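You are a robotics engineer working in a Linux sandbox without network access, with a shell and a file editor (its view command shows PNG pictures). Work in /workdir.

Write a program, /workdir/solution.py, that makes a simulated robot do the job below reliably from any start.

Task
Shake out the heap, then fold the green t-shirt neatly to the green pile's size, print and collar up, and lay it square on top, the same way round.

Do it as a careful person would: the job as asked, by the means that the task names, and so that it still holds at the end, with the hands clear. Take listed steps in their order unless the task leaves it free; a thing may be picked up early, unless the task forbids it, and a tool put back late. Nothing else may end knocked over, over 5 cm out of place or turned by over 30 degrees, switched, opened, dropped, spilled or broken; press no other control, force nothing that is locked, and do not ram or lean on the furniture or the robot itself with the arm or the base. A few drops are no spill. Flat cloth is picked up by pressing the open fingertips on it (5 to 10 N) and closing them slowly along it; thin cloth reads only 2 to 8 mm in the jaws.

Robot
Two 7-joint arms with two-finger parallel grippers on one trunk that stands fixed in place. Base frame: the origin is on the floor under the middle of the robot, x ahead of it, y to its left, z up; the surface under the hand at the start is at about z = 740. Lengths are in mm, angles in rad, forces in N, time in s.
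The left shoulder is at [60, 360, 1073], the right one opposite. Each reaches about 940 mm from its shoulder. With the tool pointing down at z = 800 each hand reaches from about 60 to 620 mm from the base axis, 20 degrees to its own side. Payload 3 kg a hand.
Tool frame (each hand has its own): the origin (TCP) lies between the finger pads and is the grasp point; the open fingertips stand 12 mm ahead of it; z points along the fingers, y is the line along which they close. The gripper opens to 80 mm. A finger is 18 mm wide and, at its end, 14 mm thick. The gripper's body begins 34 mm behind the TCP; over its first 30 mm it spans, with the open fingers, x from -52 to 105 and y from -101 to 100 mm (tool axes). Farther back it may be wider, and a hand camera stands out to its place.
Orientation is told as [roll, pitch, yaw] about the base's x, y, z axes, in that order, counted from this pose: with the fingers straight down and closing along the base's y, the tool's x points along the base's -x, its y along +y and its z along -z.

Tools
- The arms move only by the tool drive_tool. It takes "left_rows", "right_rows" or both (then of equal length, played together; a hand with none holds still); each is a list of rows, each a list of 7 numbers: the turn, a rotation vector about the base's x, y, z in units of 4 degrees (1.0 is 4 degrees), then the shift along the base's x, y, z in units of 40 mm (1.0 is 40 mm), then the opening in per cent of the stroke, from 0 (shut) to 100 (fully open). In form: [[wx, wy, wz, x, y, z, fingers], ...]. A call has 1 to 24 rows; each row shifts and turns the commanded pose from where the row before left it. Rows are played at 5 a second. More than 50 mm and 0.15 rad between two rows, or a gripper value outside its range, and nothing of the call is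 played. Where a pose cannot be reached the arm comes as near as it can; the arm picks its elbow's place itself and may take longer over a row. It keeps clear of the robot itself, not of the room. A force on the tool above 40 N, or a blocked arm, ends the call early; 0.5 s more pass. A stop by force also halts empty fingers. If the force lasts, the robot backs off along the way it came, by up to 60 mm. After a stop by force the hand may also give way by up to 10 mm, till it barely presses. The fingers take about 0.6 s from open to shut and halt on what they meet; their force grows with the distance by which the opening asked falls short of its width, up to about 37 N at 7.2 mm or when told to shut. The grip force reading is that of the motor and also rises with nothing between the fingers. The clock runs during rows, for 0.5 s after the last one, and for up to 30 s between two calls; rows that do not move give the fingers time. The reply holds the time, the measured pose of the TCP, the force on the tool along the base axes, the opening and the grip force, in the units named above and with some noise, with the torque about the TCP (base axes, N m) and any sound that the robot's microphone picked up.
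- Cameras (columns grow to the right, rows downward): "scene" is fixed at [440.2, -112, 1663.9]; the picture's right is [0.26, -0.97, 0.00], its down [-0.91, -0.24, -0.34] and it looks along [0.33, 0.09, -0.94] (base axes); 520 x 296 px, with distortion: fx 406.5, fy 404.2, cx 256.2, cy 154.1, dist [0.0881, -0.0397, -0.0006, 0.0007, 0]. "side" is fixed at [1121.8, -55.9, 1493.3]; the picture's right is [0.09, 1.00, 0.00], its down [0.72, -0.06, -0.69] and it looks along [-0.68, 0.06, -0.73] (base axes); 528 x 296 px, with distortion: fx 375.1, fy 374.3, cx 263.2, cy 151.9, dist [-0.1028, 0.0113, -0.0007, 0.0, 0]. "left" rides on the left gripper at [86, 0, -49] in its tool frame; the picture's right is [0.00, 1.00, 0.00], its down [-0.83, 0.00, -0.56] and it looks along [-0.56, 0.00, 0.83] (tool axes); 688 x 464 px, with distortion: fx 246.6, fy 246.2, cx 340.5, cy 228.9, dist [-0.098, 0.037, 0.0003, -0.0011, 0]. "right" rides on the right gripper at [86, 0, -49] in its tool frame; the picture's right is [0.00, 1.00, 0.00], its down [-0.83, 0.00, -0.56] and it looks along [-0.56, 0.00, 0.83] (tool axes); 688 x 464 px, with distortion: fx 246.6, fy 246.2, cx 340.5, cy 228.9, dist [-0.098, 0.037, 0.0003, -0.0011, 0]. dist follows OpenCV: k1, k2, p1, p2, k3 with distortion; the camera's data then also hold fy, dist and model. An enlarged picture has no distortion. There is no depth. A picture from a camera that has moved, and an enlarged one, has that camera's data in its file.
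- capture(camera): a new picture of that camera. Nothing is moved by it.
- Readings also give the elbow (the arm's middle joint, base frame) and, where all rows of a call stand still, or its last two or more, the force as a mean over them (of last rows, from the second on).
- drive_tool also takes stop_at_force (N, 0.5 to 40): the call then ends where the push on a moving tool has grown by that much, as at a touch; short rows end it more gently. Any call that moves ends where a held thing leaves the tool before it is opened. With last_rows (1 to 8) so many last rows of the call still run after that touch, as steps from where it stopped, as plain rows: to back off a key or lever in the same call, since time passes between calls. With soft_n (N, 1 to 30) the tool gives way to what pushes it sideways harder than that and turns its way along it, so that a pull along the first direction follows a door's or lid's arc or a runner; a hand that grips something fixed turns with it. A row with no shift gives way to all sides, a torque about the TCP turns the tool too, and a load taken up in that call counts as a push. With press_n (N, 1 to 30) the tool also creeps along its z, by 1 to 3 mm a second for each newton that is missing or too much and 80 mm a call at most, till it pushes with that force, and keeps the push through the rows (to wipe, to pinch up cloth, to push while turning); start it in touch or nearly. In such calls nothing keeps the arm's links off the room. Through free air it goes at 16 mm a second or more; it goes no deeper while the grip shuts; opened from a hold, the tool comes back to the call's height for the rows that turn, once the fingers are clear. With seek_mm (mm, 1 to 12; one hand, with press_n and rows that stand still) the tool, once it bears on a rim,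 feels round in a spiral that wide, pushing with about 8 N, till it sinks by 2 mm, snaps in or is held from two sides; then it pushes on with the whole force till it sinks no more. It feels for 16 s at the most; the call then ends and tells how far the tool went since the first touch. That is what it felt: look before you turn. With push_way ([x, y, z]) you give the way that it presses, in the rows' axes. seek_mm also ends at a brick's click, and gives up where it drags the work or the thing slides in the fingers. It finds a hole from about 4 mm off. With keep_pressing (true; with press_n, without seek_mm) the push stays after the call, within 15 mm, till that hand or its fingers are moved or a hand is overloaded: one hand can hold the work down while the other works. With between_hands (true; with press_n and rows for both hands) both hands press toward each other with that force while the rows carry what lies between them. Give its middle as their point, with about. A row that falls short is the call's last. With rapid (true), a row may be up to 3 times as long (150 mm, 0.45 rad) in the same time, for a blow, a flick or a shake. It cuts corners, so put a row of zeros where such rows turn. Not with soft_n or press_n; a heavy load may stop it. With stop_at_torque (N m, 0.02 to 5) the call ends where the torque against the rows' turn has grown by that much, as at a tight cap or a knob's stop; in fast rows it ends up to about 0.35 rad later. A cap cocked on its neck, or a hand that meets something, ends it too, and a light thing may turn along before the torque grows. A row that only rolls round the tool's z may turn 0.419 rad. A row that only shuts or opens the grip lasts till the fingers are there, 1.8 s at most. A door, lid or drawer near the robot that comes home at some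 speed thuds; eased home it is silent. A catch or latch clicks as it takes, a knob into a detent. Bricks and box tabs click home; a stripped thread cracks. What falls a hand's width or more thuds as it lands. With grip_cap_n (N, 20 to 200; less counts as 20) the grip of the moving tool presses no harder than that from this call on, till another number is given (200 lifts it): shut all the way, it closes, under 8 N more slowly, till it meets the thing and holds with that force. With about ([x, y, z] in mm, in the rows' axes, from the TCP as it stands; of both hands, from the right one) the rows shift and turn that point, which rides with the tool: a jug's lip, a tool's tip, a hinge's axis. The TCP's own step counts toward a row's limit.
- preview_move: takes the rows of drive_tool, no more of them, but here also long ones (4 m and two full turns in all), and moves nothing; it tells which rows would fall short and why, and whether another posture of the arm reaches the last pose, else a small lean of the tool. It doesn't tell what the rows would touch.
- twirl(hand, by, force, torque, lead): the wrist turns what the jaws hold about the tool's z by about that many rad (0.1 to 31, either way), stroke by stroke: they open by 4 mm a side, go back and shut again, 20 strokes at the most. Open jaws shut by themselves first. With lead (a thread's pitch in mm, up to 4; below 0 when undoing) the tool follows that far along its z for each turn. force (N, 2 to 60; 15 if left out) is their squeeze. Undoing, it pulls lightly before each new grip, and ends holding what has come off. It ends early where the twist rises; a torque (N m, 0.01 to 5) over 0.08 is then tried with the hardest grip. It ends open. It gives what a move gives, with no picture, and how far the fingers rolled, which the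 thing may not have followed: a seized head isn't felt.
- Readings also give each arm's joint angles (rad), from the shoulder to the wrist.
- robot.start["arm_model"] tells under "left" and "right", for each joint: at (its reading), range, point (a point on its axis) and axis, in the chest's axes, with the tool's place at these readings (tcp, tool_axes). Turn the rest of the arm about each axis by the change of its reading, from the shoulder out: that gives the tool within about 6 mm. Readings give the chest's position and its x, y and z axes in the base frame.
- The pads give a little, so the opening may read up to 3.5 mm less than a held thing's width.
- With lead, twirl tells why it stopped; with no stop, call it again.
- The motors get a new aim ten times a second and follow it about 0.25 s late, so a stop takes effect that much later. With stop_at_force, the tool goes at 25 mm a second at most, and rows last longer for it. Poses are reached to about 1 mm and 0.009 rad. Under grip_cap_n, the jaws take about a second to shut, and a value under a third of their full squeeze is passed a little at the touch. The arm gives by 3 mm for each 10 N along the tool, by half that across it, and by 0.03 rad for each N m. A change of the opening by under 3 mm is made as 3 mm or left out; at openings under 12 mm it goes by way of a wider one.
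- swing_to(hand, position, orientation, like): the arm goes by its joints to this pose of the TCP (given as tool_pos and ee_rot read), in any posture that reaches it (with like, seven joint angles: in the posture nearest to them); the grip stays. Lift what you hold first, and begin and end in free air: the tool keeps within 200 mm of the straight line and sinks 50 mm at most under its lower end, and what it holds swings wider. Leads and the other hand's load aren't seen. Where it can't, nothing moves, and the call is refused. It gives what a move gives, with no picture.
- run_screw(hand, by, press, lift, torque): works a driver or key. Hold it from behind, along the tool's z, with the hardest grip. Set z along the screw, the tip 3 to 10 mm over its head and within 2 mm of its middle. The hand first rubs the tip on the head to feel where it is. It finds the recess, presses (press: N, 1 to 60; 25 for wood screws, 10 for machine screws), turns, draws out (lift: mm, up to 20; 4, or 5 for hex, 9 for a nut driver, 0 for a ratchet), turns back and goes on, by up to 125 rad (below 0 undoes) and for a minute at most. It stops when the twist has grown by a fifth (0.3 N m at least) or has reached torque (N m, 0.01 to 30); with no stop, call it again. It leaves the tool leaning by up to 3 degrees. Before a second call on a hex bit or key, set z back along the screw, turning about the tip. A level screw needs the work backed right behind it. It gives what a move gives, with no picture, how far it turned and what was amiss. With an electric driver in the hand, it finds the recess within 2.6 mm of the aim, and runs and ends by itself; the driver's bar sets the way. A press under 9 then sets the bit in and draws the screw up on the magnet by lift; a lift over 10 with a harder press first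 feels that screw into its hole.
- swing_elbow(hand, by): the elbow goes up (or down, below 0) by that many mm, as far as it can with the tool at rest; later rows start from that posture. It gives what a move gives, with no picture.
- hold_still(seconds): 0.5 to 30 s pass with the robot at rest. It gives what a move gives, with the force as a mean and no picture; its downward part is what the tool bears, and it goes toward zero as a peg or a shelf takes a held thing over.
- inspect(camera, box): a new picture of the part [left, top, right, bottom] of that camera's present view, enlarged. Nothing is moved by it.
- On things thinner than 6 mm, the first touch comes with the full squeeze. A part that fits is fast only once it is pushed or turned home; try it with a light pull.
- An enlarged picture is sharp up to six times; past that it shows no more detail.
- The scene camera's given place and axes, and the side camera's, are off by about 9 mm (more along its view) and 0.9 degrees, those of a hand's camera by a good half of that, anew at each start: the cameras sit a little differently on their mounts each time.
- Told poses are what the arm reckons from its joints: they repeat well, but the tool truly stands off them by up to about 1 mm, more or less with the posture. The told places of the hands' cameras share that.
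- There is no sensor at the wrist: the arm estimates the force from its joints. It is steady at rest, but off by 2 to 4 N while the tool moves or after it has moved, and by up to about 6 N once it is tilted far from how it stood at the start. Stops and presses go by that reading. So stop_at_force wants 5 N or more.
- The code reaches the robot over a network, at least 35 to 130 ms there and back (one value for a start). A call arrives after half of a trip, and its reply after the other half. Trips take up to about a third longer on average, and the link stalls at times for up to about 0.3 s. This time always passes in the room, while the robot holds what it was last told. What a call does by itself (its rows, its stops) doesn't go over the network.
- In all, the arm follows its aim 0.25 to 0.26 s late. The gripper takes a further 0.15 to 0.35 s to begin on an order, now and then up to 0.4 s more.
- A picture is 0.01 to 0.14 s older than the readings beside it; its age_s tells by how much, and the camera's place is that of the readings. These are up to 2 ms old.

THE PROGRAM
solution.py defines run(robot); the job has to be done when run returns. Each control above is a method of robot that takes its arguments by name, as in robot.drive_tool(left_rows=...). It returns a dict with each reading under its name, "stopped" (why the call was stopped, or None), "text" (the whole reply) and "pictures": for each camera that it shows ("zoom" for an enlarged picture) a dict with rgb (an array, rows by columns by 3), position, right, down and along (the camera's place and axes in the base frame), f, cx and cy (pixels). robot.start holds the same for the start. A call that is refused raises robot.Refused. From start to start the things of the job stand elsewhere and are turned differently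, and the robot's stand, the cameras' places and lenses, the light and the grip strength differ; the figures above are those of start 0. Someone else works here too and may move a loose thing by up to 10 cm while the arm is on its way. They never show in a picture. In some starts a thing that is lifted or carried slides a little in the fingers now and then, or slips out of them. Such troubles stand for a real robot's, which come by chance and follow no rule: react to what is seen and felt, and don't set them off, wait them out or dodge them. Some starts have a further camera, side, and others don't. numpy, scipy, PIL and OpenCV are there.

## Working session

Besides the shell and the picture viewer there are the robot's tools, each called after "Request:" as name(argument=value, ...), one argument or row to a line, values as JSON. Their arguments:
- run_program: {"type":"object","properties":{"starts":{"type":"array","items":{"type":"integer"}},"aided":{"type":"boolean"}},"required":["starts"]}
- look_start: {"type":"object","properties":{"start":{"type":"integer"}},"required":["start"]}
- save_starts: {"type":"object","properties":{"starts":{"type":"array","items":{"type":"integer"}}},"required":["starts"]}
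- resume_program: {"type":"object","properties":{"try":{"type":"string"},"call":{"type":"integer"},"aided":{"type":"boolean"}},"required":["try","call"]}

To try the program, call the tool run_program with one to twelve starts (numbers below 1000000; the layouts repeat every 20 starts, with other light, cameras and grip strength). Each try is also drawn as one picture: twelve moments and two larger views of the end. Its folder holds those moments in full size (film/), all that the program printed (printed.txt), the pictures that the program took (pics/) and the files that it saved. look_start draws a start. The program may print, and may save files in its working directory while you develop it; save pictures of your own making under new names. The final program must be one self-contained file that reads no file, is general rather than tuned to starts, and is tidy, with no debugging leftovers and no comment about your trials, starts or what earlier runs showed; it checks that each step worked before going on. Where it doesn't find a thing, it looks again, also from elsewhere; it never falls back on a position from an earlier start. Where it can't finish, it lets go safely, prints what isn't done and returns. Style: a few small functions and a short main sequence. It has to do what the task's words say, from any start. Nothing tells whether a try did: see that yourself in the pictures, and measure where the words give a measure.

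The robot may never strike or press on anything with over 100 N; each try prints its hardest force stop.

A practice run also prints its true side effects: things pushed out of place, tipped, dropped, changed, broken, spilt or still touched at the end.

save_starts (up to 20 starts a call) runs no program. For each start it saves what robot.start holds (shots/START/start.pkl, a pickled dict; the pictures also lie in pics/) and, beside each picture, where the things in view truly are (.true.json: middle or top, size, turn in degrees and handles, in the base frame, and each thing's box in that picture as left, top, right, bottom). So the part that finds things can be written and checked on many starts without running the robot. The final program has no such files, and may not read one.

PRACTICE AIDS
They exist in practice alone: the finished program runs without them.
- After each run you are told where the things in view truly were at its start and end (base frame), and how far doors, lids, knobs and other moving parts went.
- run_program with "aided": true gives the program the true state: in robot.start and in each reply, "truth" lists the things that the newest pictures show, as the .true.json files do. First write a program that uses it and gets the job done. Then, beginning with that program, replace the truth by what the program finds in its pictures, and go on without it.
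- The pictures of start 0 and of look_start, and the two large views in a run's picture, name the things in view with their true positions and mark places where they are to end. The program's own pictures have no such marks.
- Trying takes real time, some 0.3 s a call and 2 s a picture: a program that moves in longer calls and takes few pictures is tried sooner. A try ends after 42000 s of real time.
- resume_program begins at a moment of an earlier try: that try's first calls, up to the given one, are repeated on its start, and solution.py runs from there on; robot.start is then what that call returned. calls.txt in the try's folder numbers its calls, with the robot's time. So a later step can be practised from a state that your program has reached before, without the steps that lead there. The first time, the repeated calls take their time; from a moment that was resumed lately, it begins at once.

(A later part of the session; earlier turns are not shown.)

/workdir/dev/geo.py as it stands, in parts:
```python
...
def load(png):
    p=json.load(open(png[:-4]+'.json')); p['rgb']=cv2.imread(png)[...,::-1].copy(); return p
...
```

```bash
cd /workdir && cat src/c_steps.py; cat dev/hooks.py; cat dev/q6.py; cat dev/mk.sh
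```

```text
# ---------------------------------------------------------------- the job

ASIDE = np.array([615.0, 335.0, 90.0])    # the pile's pose where it leaves room and both hands reach all over it
FLAT = np.array([0.0, -125.0, 0.0])       # the line along which the t-shirt is spread out
HALVED = np.array([558.0, -215.0, 12.0])  # the middle of its fold when it is laid down doubled
BOWL_TO_FOLD, HALF_WIDTH = 142, 136


def find_pile(arms, near, top=PILE_TOP):
    for y in (min(near[1], 300), 170):
        glasses = [print_pose(picture, top, near[:2]) for picture in look_twice(arms, "left", y)]
        if all(glass is not None for glass in glasses):
            glass = np.mean(glasses, 0)
            return np.r_[on(glass, 38, 0), glass[2]]
    raise Trouble("the pile is not in sight")


def slide_pile(arms, start, goal, top):
    """Press on the pile with both hands and slide it from one pose to another, clear of the wall."""
    def hands(poses, height):
        return {hand: [(at(on(pose, *spot), height), tool(pose[2] + turn, lean, 43), 0) for pose in poses]
                for hand, spot, turn, lean in (("left", (20, 55), -30, 10), ("right", (-145, -95), 0, 20))}

    path = np.linspace(start, goal, 13)[1:]
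    path[:-1, 1] = np.minimum(path[:-1, 1], [WALL - 20 - abs(way(turn)) @ [143, 186] for turn in path[:-1, 2]])
    if start[2] > 30:
        swivel(arms, -30, start[2] - 30)
    arms.move(hands([start], top + 110), speed=400)
    arms.move(hands([start], top + 25), speed=200)
    press(arms, HANDS, 6, push_way=[0, 0, -1])
    press(arms, HANDS, 10, push_way=[0, 0, -1])
    height = np.mean([arms.place(hand)[2] for hand in HANDS])
    arms.move(hands(path, height), speed=100, press_n=10, push_way=[0, 0, -1])
    arms.rise(HANDS, 90)
    if goal[2] > 30:
        swivel(arms, goal[2] - 30, -30)


def move_pile(arms, pile, goal, top=PILE_TOP):
    """Slide the pile until it is seen at the goal; returns its pose."""
    for _ in range(4):
        try:
            slide_pile(arms, pile, goal, top)
        except Trouble as trouble:
            print("Sliding the pile:", trouble)
        arms.rise(HANDS, 90)
        pile = find_pile(arms, goal, top)
        print("pile", np.round(pile))  # DEV
        if np.all(abs(pile - goal) < [22, 18, 8]):
            return pile
    raise Trouble("the pile does not slide to its place")


def spread(arms, pile):
    """Lift the heap by a tip, take the corner that then hangs lowest too, and draw it out over the table."""
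    edge = shirt_outline(look_twice(arms, "right", -220) + [arms.picture("left")], pile, TABLE + 12)
    middle = edge.mean(0)
    tip, inward = best_tip(edge, np.linalg.norm(edge - middle, axis=1))
    note(arms, f"tip {np.round(tip)} {inward:.0f}")  # DEV
    pinch(arms, {"right": (tip + 3 * way(inward), level(inward % 180 - 90), 46)})
    arms.move({"right": [(at(middle, 1050),), (at((620, -80), 1620), tool(-20, 60, 25))],
               "left": [(), (at((620, 250), 960), tool(-80, 35, -60))]}, rest=1)
    check_hold(arms, ["right"])
    ends = [lowest_hanging(arms.picture("left"), arms.place("right"))]
    arms.rise(["right"], 0)
    ends.append(lowest_hanging(arms.picture("left"), arms.place("right")))
    length = 1620 - np.mean(ends)
    note(arms, f"hang {length}", "side")  # DEV
    arms.move({"right": [(at((610, 80), TABLE + length + 30), tool(-20, 65, 35))],
               "left": [(at((560, 300), 1050), tool(-60))]}, speed=200, rest=1)
    arms.move({"right": [(at((640, -150), TABLE + length - 50), tool(-50, 50, 15)),
                         (at((650, -410), TABLE + length - 260), tool(-80, 35, 0))],
               "left": [(), (at((560, 110), 1050), tool(-40))]}, speed=250)
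    edge = shirt_outline([arms.picture("left")], pile, TABLE + 8)
    tip, inward = best_tip(edge, edge[:, 1])
    note(arms, f"tip {np.round(tip)} {inward:.0f}", "side")  # DEV
    pinch(arms, {"left": (tip + 17 * way(inward), level(inward % 180 - 180), 56)})
    arms.rise(["left"], 150)
    half = (length - 35) / 2
    line = np.array([0, 350 - half, 0])
    carry(arms, line, half, [(600, 1320, 25)], speed=300)
    note(arms, "diag", "side")  # DEV
    end = min(925, 457 + 0.6 * length)
    carry(arms, line, half, [(480, 1250, 10), (490, 1170, 10), (end - 125, 900, 20), (end, 830, 32)], speed=250)
    let_go(arms)


def take_shoulders(arms, pile):
    """Pinch both shoulders of the t-shirt that lies on its front; returns half their distance."""
    picture = look(arms, "right", -200)
    note(arms, "spread", "side")  # DEV
    edge = shirt_outline([picture], pile)
    if print_pose(picture, TABLE, edge.mean(0)) is None:
        for first, second in collar_points(edge):
            left, right = edge.take([first - 140, second + 140], 0, mode="wrap")
            turn = bearing(right - left)
            print(np.round([left, right]).tolist(), round(turn))  # DEV
            pinch(arms, {hand: (point + 8 * way(turn + 90), level(turn), 40)
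                         for hand, point in zip(HANDS, (left, right))})
            return np.linalg.norm(right - left) / 2
    raise Trouble("the shoulders do not lie open")


def shake_out(arms, half):
    """Shake the t-shirt by its shoulders and draw it onto the table, print up and collar ahead."""
    arms.rise(HANDS, 200)
    carry(arms, FLAT, half, [(520, 1450, 25)])
    carry(arms, FLAT, half, [(520, 1380, 25), (520, 1470, 25)] * 2, speed=500)
    note(arms, "shaken", "side")  # DEV
    carry(arms, FLAT, half, [(390, 1400, 10), (390, 1150, 5), (720, 900, 15), (885, 805, 28)], speed=250)
    note(arms, "flat", "side")  # DEV
    let_go(arms)


def seam_spots(picture, pile):
    """Where the flat t-shirt's side seams cross the line at half its length."""
    glass, edge = print_pose(picture, TABLE + 3, on(FLAT, 750, 0)), shirt_outline([picture], pile)
    if glass is None:
        raise Trouble("the print does not show")
    ahead, left = within(glass, edge)
    line = left[abs(ahead + BOWL_TO_FOLD) < 20]
    print("flat", np.round(glass), np.round([line.max(), line.min(), ahead.max()]))  # DEV
    return on(glass, -BOWL_TO_FOLD, np.array([line.max() - 10, line.min() + 10]))


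def fold_in_half(arms, pile):
    """Lift the flat t-shirt by both side seams at half its length and lay it down with the hem under the collar."""
    left, right = np.mean([seam_spots(picture, pile) for picture in look_twice(arms, "right", FLAT[1])], 0)
    pinch(arms, {hand: (spot, level(bearing(right - left)), 40) for hand, spot in zip(HANDS, (left, right))})
    note(arms, "seams")  # DEV
    half = np.linalg.norm(right - left) / 2 + 8
    arms.rise(HANDS, 390, speed=300)
    carry(arms, HALVED, half, [(380, 1135, 40)], speed=230, rest=2)
    note(arms, "doubled", "side")  # DEV
    carry(arms, HALVED, half, [(362, 1075, 40), (60, 772, 5), (0, 762, 0)], speed=180)
    let_go(arms, opening=30)


def end_spots(picture, pile):
    """Two points on the line of the left side's fold: over the hem near the shoulder, and at the lower edge."""
    glass, edge = print_pose(picture, TABLE + 6, on(HALVED, 140, 0)), shirt_outline([picture], pile, TABLE + 5)
    if glass is None:
        raise Trouble("the print does not show")
    ahead, left = within(glass, edge)
    aside = left[np.argmax(np.where((left > 25) & (left < 125), ahead, 0))] + HALF_WIDTH - 70
    top, fold = ahead[abs(left - aside) < 5].max(), ahead[abs(left - HALF_WIDTH) < 5].min()
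    print("halved", np.round(glass), np.round([ahead.max(), aside, top, fold]))  # DEV
    return on(glass, fold + np.array([250, 20]), np.array([aside, HALF_WIDTH]))


def fold_onto(arms, pile):
    """Lift the doubled t-shirt along its left third and lay it on the pile, with both sides turned under."""
    top, fold = np.mean([end_spots(picture, pile) for picture in look_twice(arms, "right", -150)], 0)
    note(arms, "halved", "side")  # DEV
    grip = [tool(bearing(top - fold), 20, bearing(top - fold))]
    pinch(arms, {"left": (top, grip, 50), "right": (fold, grip, 44)}, 10)
    note(arms, "ends")  # DEV
    half = np.linalg.norm(top - fold) / 2
    across = np.r_[on(pile, half - 160, 0), pile[2] - 90]
    arms.move({hand: [(arms.place(hand) + [-40, 0, 300],)] for hand in HANDS}, speed=250)
    carry(arms, across, half, [(-76, 1290, 0)], 90, 20, speed=250, rest=2)
    note(arms, "over", "side")  # DEV
    carry(arms, across, half, [(-66, 1275, 0), (143, 1066, 20)], 90, 20, speed=180)
    note(arms, "reverse", "side")  # DEV
    carry(arms, across, half, [(-110, 822, 0), (-134, 806, -4)], 90, 15, speed=180)
    note(arms, "down", "side")  # DEV
    let_go(arms, opening=24)


# ---- dev hooks
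import time, os, re
T0 = time.time()
def start_no(): return int(re.search(r"start(\d+)", os.getcwd()).group(1))
_move = Arms.move
def _checked(self, routes, speed=350, rest=0, **options):
    _move(self, routes, speed, rest, **options)
    for h, r in routes.items():
        ps = [w[0] for w in r if len(w) and w[0] is not None]
        if ps and "press_n" not in options and np.linalg.norm(self.place(h) - ps[-1]) > 10:
            print("  MISS", h, np.round(self.place(h) - ps[-1]), np.round(ps[-1]))
Arms.move = _checked
def note(arms, tag, *cams):
    for c in cams:
        try: arms.now.update(arms.robot.capture(camera=c))
        except Exception as e: pass
    n = arms.now
    print(tag, "t=%.1f" % n["time"], "w", n["left_width"], n["right_width"], "el", round(n["left_elbow"][1]), flush=True)
    if cams:
        for t in n.get("truth", []):
            if t["name"] == "green t-shirt":
                print("   T", *[np.array(c, int) for c in t["own_corners"]], "neck", np.array(t["neck"], int), "open", t["lies_open"], "top", t["top_z"], "mid", np.array(t["centre"], int))

def pat(arms, pile):
    for side in (-95, 0, 95):
        spots = {"left": on(pile, 90, side), "right": on(pile, -135, side)}
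        arms.move({h: [(at(p, 880), in_reach(h, at(p, 800), [tool(45, l, 45) for l in (0, 5, 10, 15, 20, 25, 30)]), 70), (at(p, 822),)] for h, p in spots.items()})
        press(arms, HANDS, 6, push_way=[0, 0, -1])
        z = [round(arms.place(h)[2]) for h in HANDS]
        arms.rise(HANDS, 80)
        note(arms, f"pat {z}", "side")

def run(robot):
    arms = Arms(robot)
    try:
        home = find_pile(arms, np.array([780, 300]))
        pile = move_pile(arms, home, ASIDE)
        spread(arms, pile)
        shake_out(arms, take_shoulders(arms, pile))
        fold_in_half(arms, pile)
        fold_onto(arms, pile)
        print(np.round(find_pile(arms, pile, 805))); note(arms, "folded", "side", "scene")
        if start_no() % 2: 
            pat(arms, pile); find_pile(arms, pile, 805)
        move_pile(arms, pile, home, 800)
        note(arms, "end", "side", "scene")
    except Trouble as e:
        print("TROUBLE", e, arms.now["left_contact_force"], arms.now["right_contact_force"]); note(arms, "end", "left", "right", "side")
#!/bin/bash
# build solution.py from dev parts
cd /workdir; cat "$@" > solution.py
```

```bash
cd /workdir && ls runs | tail -5; ls runs/035* ; cat dev/s.py dev/z.py dev/show.py dev/mont.py; for s in 1 2 13 16; do echo == $s; cut -c1-220 runs/035*/start$s/printed.txt 2>/dev/null| head -70; done
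```

```text
034_start5
035_start1
035_start13
035_start16
035_start2
runs/035_start1:
calls.txt
film
film.png
pics
printed.txt
solution.py

runs/035_start13:
calls.txt
film
film.png
pics
printed.txt
solution.py

runs/035_start16:
calls.txt
film
film.png
pics
printed.txt
solution.py

runs/035_start2:
calls.txt
film
film.png
pics
printed.txt
solution.py
import sys
from t4 import *
# s.py run:cam:idx[:z] ...  rectified with outline; z omitted = raw
ims=[]
for a in sys.argv[1:]:
    a=a.split(':'); p=last(a[0],a[1],int(a[2]))
    if len(a)>3:
        z=float(a[3] or 743); im=np.uint8(sample(p,p['rgb'],np.dstack([GRID,np.full(GRID.shape[:2],z)])))[::-1,::-1].copy()
        for x in range(400,1150,100): r=409-int((x-330)/2); im[r,::6]=(255,0,0); cv2.putText(im,str(x),(0,r),0,0.35,(255,255,0),1)
        for y in range(-500,550,100): c=559-int((y+560)/2); im[::6,c]=(255,0,0); cv2.putText(im,str(y),(c,10),0,0.35,(255,255,0),1)
    else:
        im=np.zeros((410,560,3),np.uint8); r=cv2.resize(p['rgb'],(560,int(560*p['rgb'].shape[0]/p['rgb'].shape[1]))); im[:len(r)]=r
    cv2.putText(im,':'.join(a),(100,404),0,0.45,(255,0,0),1); ims.append(im)
sheet(ims,2 if len(ims) in (2,4) else min(3,len(ims)))
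# zoomed rectified crops: z.py run:cam:idx:z:x:y ...  (centre x,y; 520 mm square, 1 mm/px)
import sys
from t4 import *
ims=[]
for a in sys.argv[1:]:
    a=a.split(':'); p=last(a[0],a[1],int(a[2]))
    if len(a)>3:
        z,x,y=map(float,a[3:6]); g=np.stack(np.mgrid[x+240:x-240:-1,y+240:y-240:-1],-1)
        im=np.uint8(np.clip(1.25*sample(p,p['rgb'],np.dstack([g,np.full(g.shape[:2],z)])),0,255)).copy()
        if len(a)>6:
            q=on(np.array([x,y,float(a[6])]),np.array([186,186,-186,-186]),np.array([143,-143,-143,143]))
            cv2.polylines(im,[np.int32(np.c_[y+240-q[:,1],x+240-q[:,0]])],True,(255,0,0),1)
    else:
        im=np.zeros((480,480,3),np.uint8); r=cv2.resize(p['rgb'],(480,int(480*p['rgb'].shape[0]/p['rgb'].shape[1]))); im[:len(r)]=r
    cv2.putText(im,':'.join(a[:3]),(5,474),0,0.45,(255,0,0),1); ims.append(im)
sheet(ims,min(4,len(ims)))
# show.py run  spec...   spec = cam:index[:o]  (o = rectified)
import sys; sys.path.insert(0,'/workdir/dev')
from geo import *
run=sys.argv[1]; ims=[]
for s in sys.argv[2:]:
    a=s.split(':'); r=run
    if len(a)>3: r=a[3]
    fs=sorted(glob.glob(f'/workdir/runs/{r}/pics/*_{a[0]}.png')); p=load(fs[int(a[1])])
    if len(a)>2 and a[2]:
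        z=742 if a[2]=='o' else float(a[2])
        im=grid(ortho(p,z,420,1100,-480,540,1.6),420,1100,-480,540,1.6)
    else: im=cv2.resize(p['rgb'],(638,int(638*p['rgb'].shape[0]/p['rgb'].shape[1])),interpolation=cv2.INTER_CUBIC)
    c=np.zeros((430,640,3),np.uint8); c[:im.shape[0],:im.shape[1]]=im[:430,:640]
    cv2.putText(c,r+' '+fs[int(a[1])].split('/')[-1],(200,424),0,0.45,(255,0,0),1); ims.append(c)
n=2 if len(ims) in (2,4) else min(3,len(ims))
while len(ims)%n: ims.append(np.zeros_like(ims[0]))
cv2.imwrite('/workdir/dev/v.png',np.vstack([np.hstack(ims[i:i+n]) for i in range(0,len(ims),n)])[...,::-1])
import pickle, numpy as np, cv2, json, glob
for cam in ['scene','side','left','right']:
    ims=[]
    for i in range(20):
        s=pickle.load(open(f'shots/{i}/start.pkl','rb'))
        p=s['pictures'].get(cam)
        im=np.zeros((270,480,3),np.uint8) if p is None else cv2.resize(p['rgb'],(480,270),interpolation=cv2.INTER_AREA)
        im=im.copy();cv2.putText(im,str(i),(5,25),0,0.9,(255,0,0),2)
        ims.append(im)
    M=np.vstack([np.hstack(ims[r*4:r*4+4]) for r in range(5)])
    cv2.imwrite(f'dev/m_{cam}.png',M[...,::-1])
for i in range(20):
    s=pickle.load(open(f'shots/{i}/start.pkl','rb'))
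    p=s['pictures']['scene']
    print(i,list(s['pictures']),p['rgb'].shape,p['position'],p['along'],p['f'],s['left_tool_pos'],s['right_tool_pos'],s['chest position'])
    seen={}
    for f in glob.glob(f'shots/{i}/pics/*.true.json'):
        t=json.load(open(f))
        for o in (t if isinstance(t,list) else t['things']):
            seen[json.dumps({k:v for k,v in o.items() if k!='box'})]=1
    for k in seen: print('    ',k)
== 1
== 2
== 13
== 16
```

```bash
cd /workdir && for s in 1 2 13 16; do echo == $s; cut -c1-200 runs/035_start$s/printed.txt | head -60; done; ls runs/035_start16/pics | tr '\n' ' '
```

```text
== 1
  MISS left [-84.  -1.  48.] [760. 280. 920.]
twist 1.11 t=31.9 w 80.0 80.0 el 352
pile [624. 339.  88.]
tip [762. -99.] -126 t=43.1 w 80.0 80.0 el 339
hang 765.0 t=54.4 w 80.0 3.0 el 343
   T [ 643 -143  842] [ 587  -28 1065] [ 629  -87 1627] [581 -32 938] neck [ 702  -66 1276] open 0.06 top 1631.0 mid [ 625  -76 1199]
tip [ 652. -106.] -94 t=59.9 w 80.0 3.0 el 318
   T [ 649 -109  768] [ 599 -220  783] [ 653 -426 1247] [ 589 -116  761] neck [ 704 -376  902] open 0.14 top 1253.0 mid [ 632 -296  879]
diag t=71.6 w 7.4 3.0 el 361
   T [ 591  365 1328] [ 573  172 1264] [ 600 -396 1321] [ 536  232 1178] neck [ 643  -35 1233] open 0.18 top 1339.0 mid [ 597   35 1253]
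twist 0.83 t=86.2 w 80.0 80.0 el 339
spread t=86.2 w 80.0 80.0 el 339
   T [943 404 759] [878 170 764] [ 938 -350  751] [798 240 759] neck [969 -33 742] open 0.28 top 797.0 mid [897  45 757]
[[969.0, -219.0], [969.0, 184.0]] 90
TROUBLE stopped in row 6 (right hand): the force on the tool passed its limit at 50 N (the readings are from after the stop) (hand on the other arm); the commanded pose is now the measured one [-3.8, 
end t=91.3 w 40.0 40.0 el 344
   T [943 404 759] [878 170 764] [ 938 -350  751] [798 240 759] neck [969 -33 742] open 0.28 top 797.0 mid [897  45 757]
== 2
  MISS left [-84.   1.  48.] [760. 280. 920.]
twist 0.85 t=30.5 w 80.1 80.1 el 352
pile [625. 337.  89.]
tip [762. -95.] -127 t=41.9 w 80.1 80.1 el 339
hang 766.0 t=53.7 w 80.1 3.1 el 344
   T [ 620 -141  839] [ 641  -18 1057] [ 633  -88 1627] [643 -16 938] neck [ 692 -129 1280] open 0.06 top 1627.0 mid [ 629  -74 1198]
tip [580. -76.] -79 t=59.4 w 80.1 2.9 el 318
   T [586 -70 744] [ 684 -251  754] [ 655 -429 1247] [ 694 -138  741] neck [ 671 -428  899] open 0.16 top 1251.0 mid [ 645 -310  877]
diag t=70.8 w 7.3 2.9 el 364
   T [ 603  381 1318] [606  79 995] [ 601 -402 1317] [605 143 890] neck [ 603 -207 1012] open 0.15 top 1335.0 mid [ 608  -10 1163]
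twist 0.95 t=86.0 w 80.1 79.8 el 339
spread t=86.0 w 80.1 79.8 el 339
   T [924 390 743] [653  76 746] [ 929 -386  754] [542 137 746] neck [ 664 -208  742] open 0.56 top 796.0 mid [814  -6 748]
[[579.0, -29.0], [836.0, -333.0]] -50
shaken t=102.2 w 3.9 2.6 el 314
   T [600  77 857] [ 565 -311  853] [ 579 -331 1338] [ 489   69 1328] neck [ 488 -116 1426] open 0.12 top 1476.0 mid [ 525 -109 1205]
flat t=107.3 w 3.9 2.6 el 251
   T [475 141 564] [ 471 -319  550] [ 796 -316  741] [779  67 769] neck [ 847 -114  782] open 0.59 top 811.0 mid [ 677 -110  728]
twist 0.48 t=118.0 w 79.8 79.6 el 344
flat [ 770. -115.    0.] [ 242. -228.  216.]
flat [ 754. -109.    0.] [ 244. -226.  189.]
seams t=134.4 w 3.4 3.6 el 289
doubled t=139.4 w 3.1 3.6 el 263
   T [857  96 822] [ 952 -369  825] [ 979 -398  900] [920 109 888] neck [ 927 -148  788] open 0.11 top 1140.0 mid [ 938 -138  972]
halved [ 700. -196.   12.] [ 219.  136.  191. -149.]
halved [ 684. -190.   12.] [ 217.  135.  189. -151.]
halved t=153.5 w 80.1 79.6 el 341
   T [780  87 742] [ 878 -392  742] [ 816 -409  624] [743  57 763] neck [ 891 -156  742] open 0.49 top 771.0 mid [ 705 -188  739]
ends t=165.3 w 7.8 7.3 el 200
over t=172.9 w 7.0 3.4 el 312
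   T [ 529  455 1162] [550 452 916] [574 374 797] [ 521  383 1089] neck [ 566  499 1149] open 0.08 top 1297.0 mid [ 552  322 1107]
TROUBLE stopped in row 10 (left hand): the arm was blocked; the commanded pose is now the measured one [0.5, -0.8, -2.3] [3.0, 0.7, -0.8]
end t=175.6 w 7.0 3.4 el 409
   T [733 448 952] [673 447 786] [570 374 783] [720 379 880] neck [766 489 938] open 0.16 top 1086.0 mid [737 318 917]
== 13
  MISS left [-83.   1.  49.] [760. 280. 920.]
twist 1.00 t=33.2 w 79.6 79.8 el 352
pile [623. 341.  89.]
tip [ 609. -317.] 41 t=44.4 w 79.6 79.8 el 339
hang 788.0 t=55.3 w 79.6 2.7 el 343
   T [613 -24 850] [ 708  -96 1071] [ 619  -77 1611] [740 -74 952] neck [ 604 -135 1278] open 0.07 top 1628.0 mid [ 651  -73 1209]
tip [646. -55.] -74 t=61.6 w 79.6 2.7 el 319
   T [654 -61 742] [ 682 -382  757] [ 651 -404 1265] [ 740 -298  741] neck [ 588 -420  916] open 0.15 top 1273.0 mid [ 671 -347  888]
diag t=73.5 w 3.8 2.7 el 363
   T [ 599  351 1323] [579  39 994] [ 601 -397 1317] [608  69 850] neck [ 580 -266  992] open 0.13 top 1332.0 mid [ 601  -58 1144]
twist 0.97 t=87.7 w 79.8 79.6 el 339
spread t=87.7 w 79.8 79.6 el 339
   T [940 362 744] [648  27 756] [ 932 -414  760] [496  61 751] neck [ 644 -274  742] open 0.65 top 771.0 mid [796 -56 745]
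[[528.0, -101.0], [821.0, -374.0]] -43
shaken t=105.7 w 3.4 4.0 el 315
   T [580  84 846] [ 549 -351  854] [ 546 -393 1328] [ 486  143 1332] neck [ 482 -130 1428] open 0.11 top 1475.0 mid [ 526 -128 1206]
flat t=111.5 w 3.4 4.0 el 251
   T [480 102 552] [ 473 -358  562] [ 795 -346  741] [807  62 741] neck [ 853 -134  798] open 0.62 top 834.0 mid [ 680 -130  729]
twist 0.53 t=121.8 w 80.0 80.0 el 345
flat [ 771. -127.    2.] [ 252. -228.  217.]
flat [ 771. -140.    2.] [ 249. -232.  210.]
seams t=134.9 w 2.1 3.2 el 281
doubled t=139.8 w 2.1 3.0 el 266
   T [855  90 808] [ 956 -373  811] [ 980 -392  904] [881  91 892] neck [ 940 -148  788] open 0.11 top 1136.0 mid [ 938 -140  967]
halved [ 691. -185.   15.] [ 226.  127.  200. -143.]
halved [ 691. -198.   13.] [ 222.  134.  193. -147.]
halved t=153.9 w 80.0 79.6 el 341
   T [799  69 742] [ 888 -379  741] [ 816 -411  627] [732  58 745] neck [ 892 -155  742] open 0.49 top 765.0 mid [ 707 -186  740]
ends t=165.1 w 4.2 3.4 el 198
over t=172.4 w 3.8 2.3 el 320
   T [ 518  472 1186] [555 440 899] [597 385 806] [ 520  389 1095] neck [ 533  505 1155] open 0.09 top 1296.0 mid [ 552  328 1107]
reverse t=175.8 w 3.6 2.3 el 410
   T [745 466 962] [642 442 789] [584 388 781] [746 385 871] neck [753 496 932] open 0.16 top 1072.0 mid [745 325 907]
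down t=178.8 w 3.8 2.3 el 382
   T [580 463 784] [640 442 781] [584 387 780] [653 393 795] neck [603 514 781] open 0.28 top 833.0 mid [612 327 792]
[601. 351.  91.]
folded t=189.0 w 80.0 79.8 el 351
   T [582 463 782] [641 442 781] [584 387 780] [654 393 794] neck [604 515 781] open 0.29 top 831.0 mid [613 327 792]
TROUBLE stopped in row 10 (left hand): the force on the tool passed its limit at 99 N (the readings are from after the stop); the commanded pose is now the measured one [2.5, -1.1, 1.3] [0.8, -0.8, 1.
end t=192.1 w 69.9 69.7 el 378
   T [582 463 782] [641 442 781] [584 387 780] [654 393 794] neck [604 515 781] open 0.29 top 831.0 mid [613 327 791]
== 16
  MISS left [-84.  -0.  49.] [760. 280. 920.]
twist 1.13 t=32.6 w 80.0 80.0 el 352
pile [621. 340.  90.]
tip [ 608. -289.] 38 t=44.2 w 80.0 80.0 el 339
hang 731.0 t=56.7 w 80.0 3.4 el 343
   T [572 -73 895] [ 661  -38 1113] [ 637  -92 1613] [707 -14 939] neck [ 633 -162 1251] open 0.07 top 1627.0 mid [ 645  -73 1226]
tip [609. -57.] -86 t=62.3 w 80.0 3.4 el 318
   T [620 -69 761] [ 662 -280  764] [ 651 -427 1194] [ 737 -114  741] neck [ 632 -409  821] open 0.2 top 1210.0 mid [ 652 -313  864]
diag t=72.0 w 1.9 3.4 el 363
   T [ 596  353 1337] [583  28 976] [ 598 -360 1301] [623 118 830] neck [ 585 -226  954] open 0.16 top 1337.0 mid [ 609  -38 1120]
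twist 0.98 t=87.9 w 80.0 80.0 el 339
spread t=87.9 w 80.0 80.0 el 339
   T [894 376 745] [600  16 748] [ 900 -376  750] [479 112 703] neck [ 566 -239  742] open 0.65 top 788.0 mid [742 -43 746]
[[482.0, -63.0], [739.0, -359.0]] -49
shaken t=104.4 w 2.5 2.2 el 313
   T [543 114 850] [ 551 -335  845] [ 519 -399 1339] [ 481   49 1320] neck [ 483 -118 1412] open 0.13 top 1480.0 mid [ 525 -125 1197]
flat t=109.6 w 2.7 2.4 el 249
   T [447 117 563] [ 488 -321  537] [ 785 -370  741] [766 134 743] neck [ 856 -119  760] open 0.59 top 815.0 mid [ 669 -118  726]
twist 0.53 t=118.6 w 79.6 80.0 el 345
flat [ 741. -143.    1.] [ 252. -208.  199.]
flat [ 738. -135.    2.] [ 258. -204.  187.]
seams t=134.2 w 3.1 3.4 el 279
doubled t=139.3 w 3.0 3.4 el 260
   T [839  87 851] [ 956 -344  825] [ 964 -373  889] [885 114 892] neck [ 926 -152  768] open 0.12 top 1138.0 mid [ 935 -139  962]
halved [ 727. -214.    8.] [ 207.  155.  169. -172.]
halved [ 724. -206.    9.] [ 201.  152.  165. -172.]
halved t=152.6 w 80.0 80.0 el 341
   T [752  55 742] [ 879 -361  744] [ 836 -409  738] [745  87 754] neck [ 913 -155  745] open 0.5 top 790.0 mid [ 716 -186  746]
ends t=163.2 w 5.0 5.5 el 195
over t=169.8 w 4.8 2.4 el 330
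   T [ 541  432 1166] [542 441 959] [555 356 821] [ 492  380 1121] neck [ 550  501 1157] open 0.1 top 1300.0 mid [ 548  323 1114]
reverse t=172.4 w 4.8 2.5 el 394
   T [764 432 943] [680 435 785] [560 359 791] [714 380 897] neck [760 493 934] open 0.17 top 1076.0 mid [743 324 911]
down t=175.5 w 4.6 2.4 el 377
   T [584 430 793] [674 437 785] [554 365 780] [604 379 800] neck [614 449 781] open 0.26 top 847.0 mid [606 323 794]
[615. 367.  93.]
folded t=185.9 w 79.6 79.8 el 351
   T [587 431 793] [674 437 785] [554 365 780] [606 379 801] neck [617 450 781] open 0.26 top 846.0 mid [608 323 794]
Sliding the pile: stopped in row 23 (right hand): the force on the tool passed its limit at 46 N (the readings are from after the stop); the commanded pose is now the measured one
TROUBLE the pile is not in sight [1.9, 1.3, -0.9] [0.7, -0.2, 0.2]
end t=219.1 w 79.6 80.0 el 329
   T [788 447 789] [837 428 765] [717 418 780] [793 394 794] neck [821 464 776] open 0.21 top 833.0 mid [748 354 788]
000_left.json 000_left.png 000_right.json 000_right.png 000_scene.json 000_scene.png 000_side.json 000_side.png 002_left.json 002_left.png 004_left.json 004_left.png 025_left.json 025_left.png 027_left.json 027_left.png 031_right.json 031_right.png 033_right.json 033_right.png 035_left.json 035_left.png 043_left.json 043_left.png 046_left.json 046_left.png 047_side.json 047_side.png 051_left.json 051_left.png 052_side.json 052_side.png 060_side.json 060_side.png 070_right.json 070_right.png 071_side.json 071_side.png 082_side.json 082_side.png 084_side.json 084_side.png 092_right.json 092_right.png 094_right.json 094_right.png 104_side.json 104_side.png 110_right.json 110_right.png 112_right.json 112_right.png 115_side.json 115_side.png 123_side.json 123_side.png 126_side.json 126_side.png 128_side.json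 128_side.png 132_left.json 132_left.png 135_left.json 135_left.png 137_side.json 137_side.png 138_scene.json 138_scene.png 151_left.json 151_left.png 154_left.json 154_left.png 157_left.json 157_left.png 159_left.json 159_left.png 162_left.json 162_left.png 163_right.json 163_right.png 164_side.json 164_side.png 
```

View /workdir/runs/035_start16/film.png

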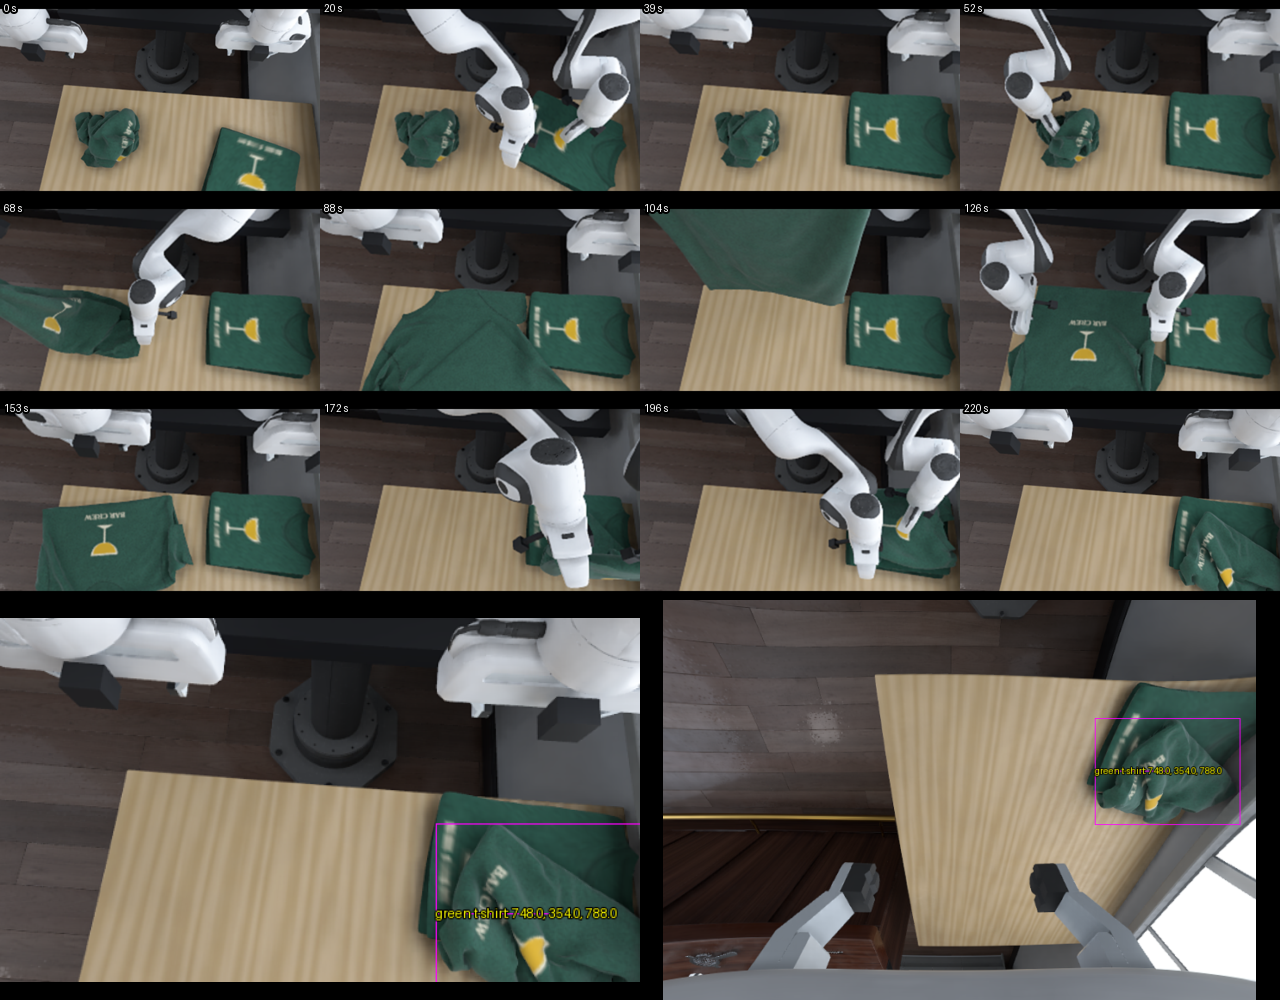

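```bash
cd /workdir/dev && cat t4.py | head -30; python3 z.py 035_start16:left:-7:777:640:330 035_start16:left:-3:777:700:330  035_start13:left:-3:790:615:335:90 035_start13:left:-1:790:615:335:90; sed -n 136,165p ../runs/035_start16/calls.txt | cut -c1-150; ls ../runs/035_start16/film
```

```text
import sys; sys.path[:0]=['/workdir/src','/workdir/dev']
exec(open('/workdir/src/a_vision.py').read())
from geo import load
import glob
def paint(p,z,polys=(),pts=()):
    rgb=np.uint8(sample(p,p['rgb'],np.dstack([GRID,np.full(GRID.shape[:2],z)]))).copy()
    c,ink,y=from_above(p,z)
    rgb[c^ndimage.binary_erosion(c)]=(0,0,255); rgb[y^ndimage.binary_erosion(y)]=(255,0,255)
    for pose,o in polys:
        q=(on(pose,*np.array(o,float).T)-ORIGIN)/CELL
        cv2.polylines(rgb,[np.int32(np.rint(q[:,::-1]))],False,(255,0,0),1)
    for q in pts: cv2.circle(rgb,tuple(np.int32((np.array(q[:2])-ORIGIN)/CELL)[::-1].tolist()),3,(255,255,0),1)
    return rgb[::-1,::-1]
def sheet(ims,n=3):
    while len(ims)%n: ims.append(np.zeros_like(ims[0]))
    cv2.imwrite('/workdir/dev/v.png',np.vstack([np.hstack(ims[i:i+n]) for i in range(0,len(ims),n)])[...,::-1])
def last(run,cam,k=-1):
    return load(sorted(glob.glob(f'/workdir/runs/{run}/pics/*_{cam}.png'))[k])
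if __name__=='__main__':
    ims=[]
    for r in ('018_start2','018_start11'):
        p=last(r,'right'); c,ink,y=from_above(p,TABLE+3)
        for O in (SHOULDERS,[(-40,-150)]+SHOULDERS[1:-1]+[(-40,150)]):
            pose,q=match(c,O,range(180,280,4)); print(r,np.round(pose),q); ims.append(paint(p,TABLE+3,[(pose,O)]))
    sheet(ims,2)
00_0s.png
01_20s.png
02_39s.png
03_52s.png
04_68s.png
05_88s.png
06_104s.png
07_126s.png
08_153s.png
09_172s.png
10_196s.png
11_220s.png
```

View /workdir/dev/v.png

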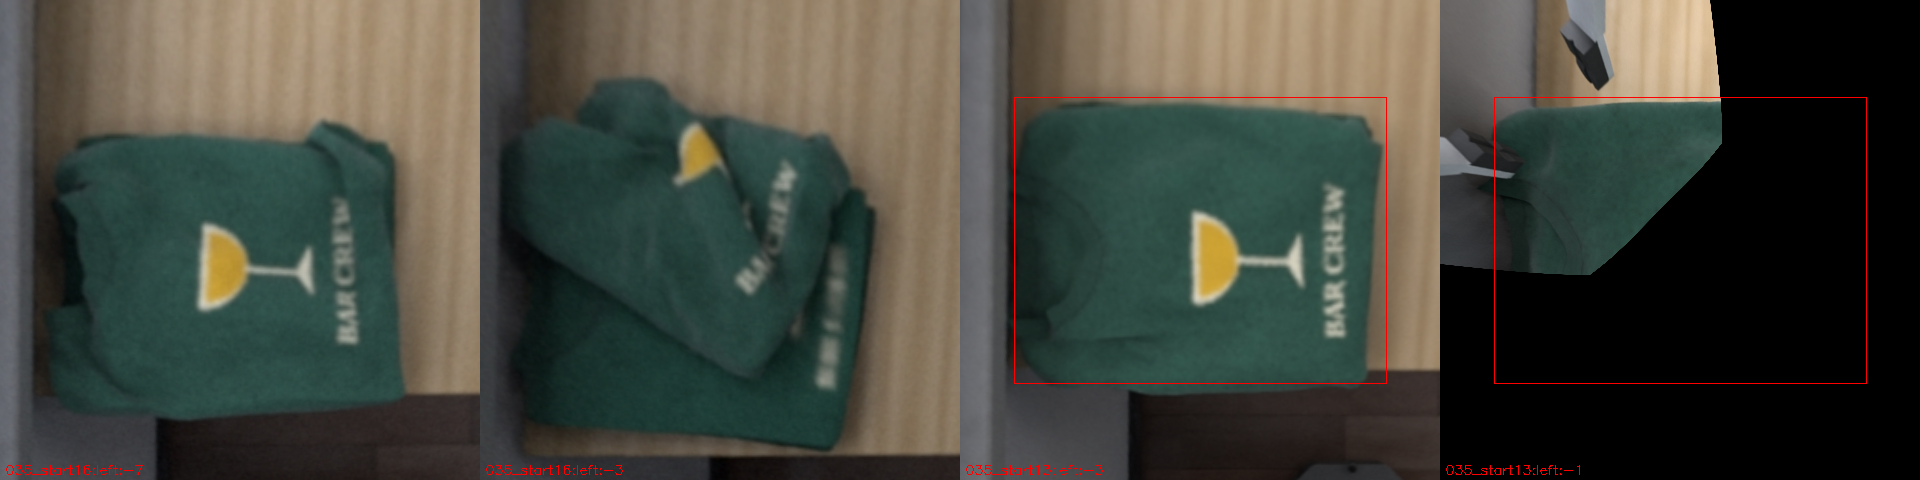

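```bash
cd /workdir; wc -l runs/035_start16/calls.txt; tail -32 runs/035_start16/calls.txt | cut -c1-170; tail -8 runs/035_start13/calls.txt | cut -c1-200; cat shots/0/pics/000_scene.true.json | head -60
```

```text
135 runs/035_start16/calls.txt
104 176.7 s drive_tool
105 178.4 s drive_tool
106 180.2 s drive_tool
107 180.3 s capture
108 183.4 s drive_tool
109 183.5 s capture
110 185.9 s drive_tool
111 186.1 s capture
112 186.2 s capture
113 188.6 s drive_tool
114 190.8 s drive_tool
115 192.9 s drive_tool
116 194.1 s drive_tool
117 195.3 s drive_tool
118 196.4 s drive_tool
119 197.6 s drive_tool
120 198.8 s drive_tool
121 203.8 s drive_tool
122 204.8 s drive_tool
123 206.7 s drive_tool
124 206.8 s capture
125 209.2 s drive_tool
126 209.2 s capture
127 211.6 s drive_tool
128 213.5 s drive_tool
129 213.5 s capture
130 216.7 s drive_tool
131 216.8 s capture
132 219.1 s drive_tool
133 219.3 s capture
134 219.4 s capture
135 219.5 s capture
110 186.6 s capture
111 189.0 s drive_tool
112 189.2 s capture
113 189.2 s capture
114 192.1 s drive_tool
115 192.1 s capture
116 192.2 s capture
117 192.3 s capture
{"time_s": 0.0, "things": [{"name": "green t-shirt", "centre": [698.0, -232.0, 784.0], "corners": [[788.0, -303.0, 743.0], [764.0, -88.0, 747.0], [590.0, -161.0, 750.0], [635.0, -308.0, 802.0]], "top_z": 884.0, "own_corners": [[792.0, -225.0, 743.0], [688.0, -251.0, 742.0], [779.0, -107.0, 752.0], [767.0, -292.0, 741.0]], "lies_open": 0.12, "neck": [589.0, -201.0, 744.0], "box": [281, 149, 386, 237]}, {"name": "folded green t-shirt", "centre": [836.0, 265.0, 769.0], "size": [286.0, 372.0, 20.0], "yaw": -83.0, "tilt": 0, "foot_top_z": [760.0, 779.0], "box": [78, 28, 216, 164]}, {"name": "folded green t-shirt", "centre": [841.0, 264.0, 749.0], "size": [286.0, 372.0, 20.0], "yaw":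 -86.0, "tilt": 0, "foot_top_z": [736.0, 762.0], "box": [82, 52, 221, 171]}]}
```

```bash
cd /workdir; ls runs/035_start13/pics/*.true.json 2>/dev/null | head -3; grep -l "folded green" runs/*/printed.txt | head; python3 - <<'E'
import json,glob
for i in range(20):
    seen={}
    for f in glob.glob(f'shots/{i}/pics/*.true.json'):
        for t in json.load(open(f))['things']:
            if t['name'].startswith('folded'): seen[t['centre'][2]]=(t['centre'],t['yaw']+90,t['size'])
            elif t['name']!='green t-shirt': seen[t['name']]=(t['name'],t['centre'])
    print(i,*[v for k,v in seen.items()])
E
```

```text
runs/003_start1/printed.txt
0 ([836.0, 265.0, 769.0], 7.0, [286.0, 372.0, 20.0]) ([841.0, 264.0, 749.0], 4.0, [286.0, 372.0, 20.0])
1 ([781.0, 319.0, 769.0], -6.0, [286.0, 372.0, 20.0]) ([785.0, 306.0, 749.0], -8.0, [286.0, 372.0, 20.0])
2 ([768.0, 250.0, 769.0], 18.0, [286.0, 372.0, 20.0]) ([772.0, 243.0, 749.0], 15.0, [286.0, 372.0, 20.0])
3 ([804.0, 323.0, 769.0], -6.0, [286.0, 372.0, 20.0]) ([808.0, 310.0, 749.0], -9.0, [286.0, 372.0, 20.0])
4 ([788.0, 292.0, 769.0], -13.0, [286.0, 372.0, 20.0]) ([789.0, 286.0, 749.0], -15.0, [286.0, 372.0, 20.0])
5 ([841.0, 276.0, 769.0], -17.0, [286.0, 372.0, 20.0]) ([841.0, 276.0, 749.0], -19.0, [286.0, 372.0, 20.0])
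6 ([787.0, 329.0, 769.0], -3.0, [286.0, 372.0, 20.0]) ([792.0, 316.0, 749.0], -6.0, [286.0, 372.0, 20.0])
7 ([809.0, 295.0, 769.0], -3.0, [286.0, 372.0, 20.0]) ([814.0, 283.0, 749.0], -6.0, [286.0, 372.0, 20.0])
8 ([740.0, 298.0, 769.0], -1.0, [286.0, 372.0, 20.0]) ([746.0, 289.0, 749.0], -3.0, [286.0, 372.0, 20.0])
9 ([735.0, 323.0, 769.0], -7.0, [286.0, 372.0, 20.0]) ([738.0, 312.0, 749.0], -10.0, [286.0, 372.0, 20.0])
10 ([742.0, 262.0, 769.0], 10.0, [286.0, 372.0, 20.0]) ([747.0, 264.0, 749.0], 7.0, [286.0, 372.0, 20.0])
11 ([781.0, 270.0, 769.0], -19.0, [286.0, 372.0, 20.0]) ([780.0, 271.0, 749.0], -22.0, [286.0, 372.0, 20.0])
12 ([738.0, 303.0, 769.0], 17.0, [286.0, 372.0, 20.0]) ([742.0, 297.0, 749.0], 14.0, [286.0, 372.0, 20.0])
13 ([820.0, 330.0, 769.0], 11.0, [286.0, 372.0, 20.0]) ([825.0, 330.0, 749.0], 8.0, [286.0, 372.0, 20.0])
14 ([723.0, 273.0, 769.0], 8.0, [286.0, 372.0, 20.0]) ([727.0, 274.0, 749.0], 6.0, [286.0, 372.0, 20.0])
15 ([765.0, 330.0, 769.0], 15.0, [286.0, 372.0, 20.0]) ([770.0, 326.0, 749.0], 12.0, [286.0, 372.0, 20.0])
16
17 ([782.0, 291.0, 769.0], -2.0, [286.0, 372.0, 20.0]) ([787.0, 280.0, 749.0], -5.0, [286.0, 372.0, 20.0])
18 ([784.0, 341.0, 769.0], -7.0, [286.0, 372.0, 20.0]) ([787.0, 329.0, 749.0], -10.0, [286.0, 372.0, 20.0])
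19 ([710.0, 288.0, 769.0], 1.0, [286.0, 372.0, 20.0]) ([716.0, 281.0, 749.0], -2.0, [286.0, 372.0, 20.0])
```

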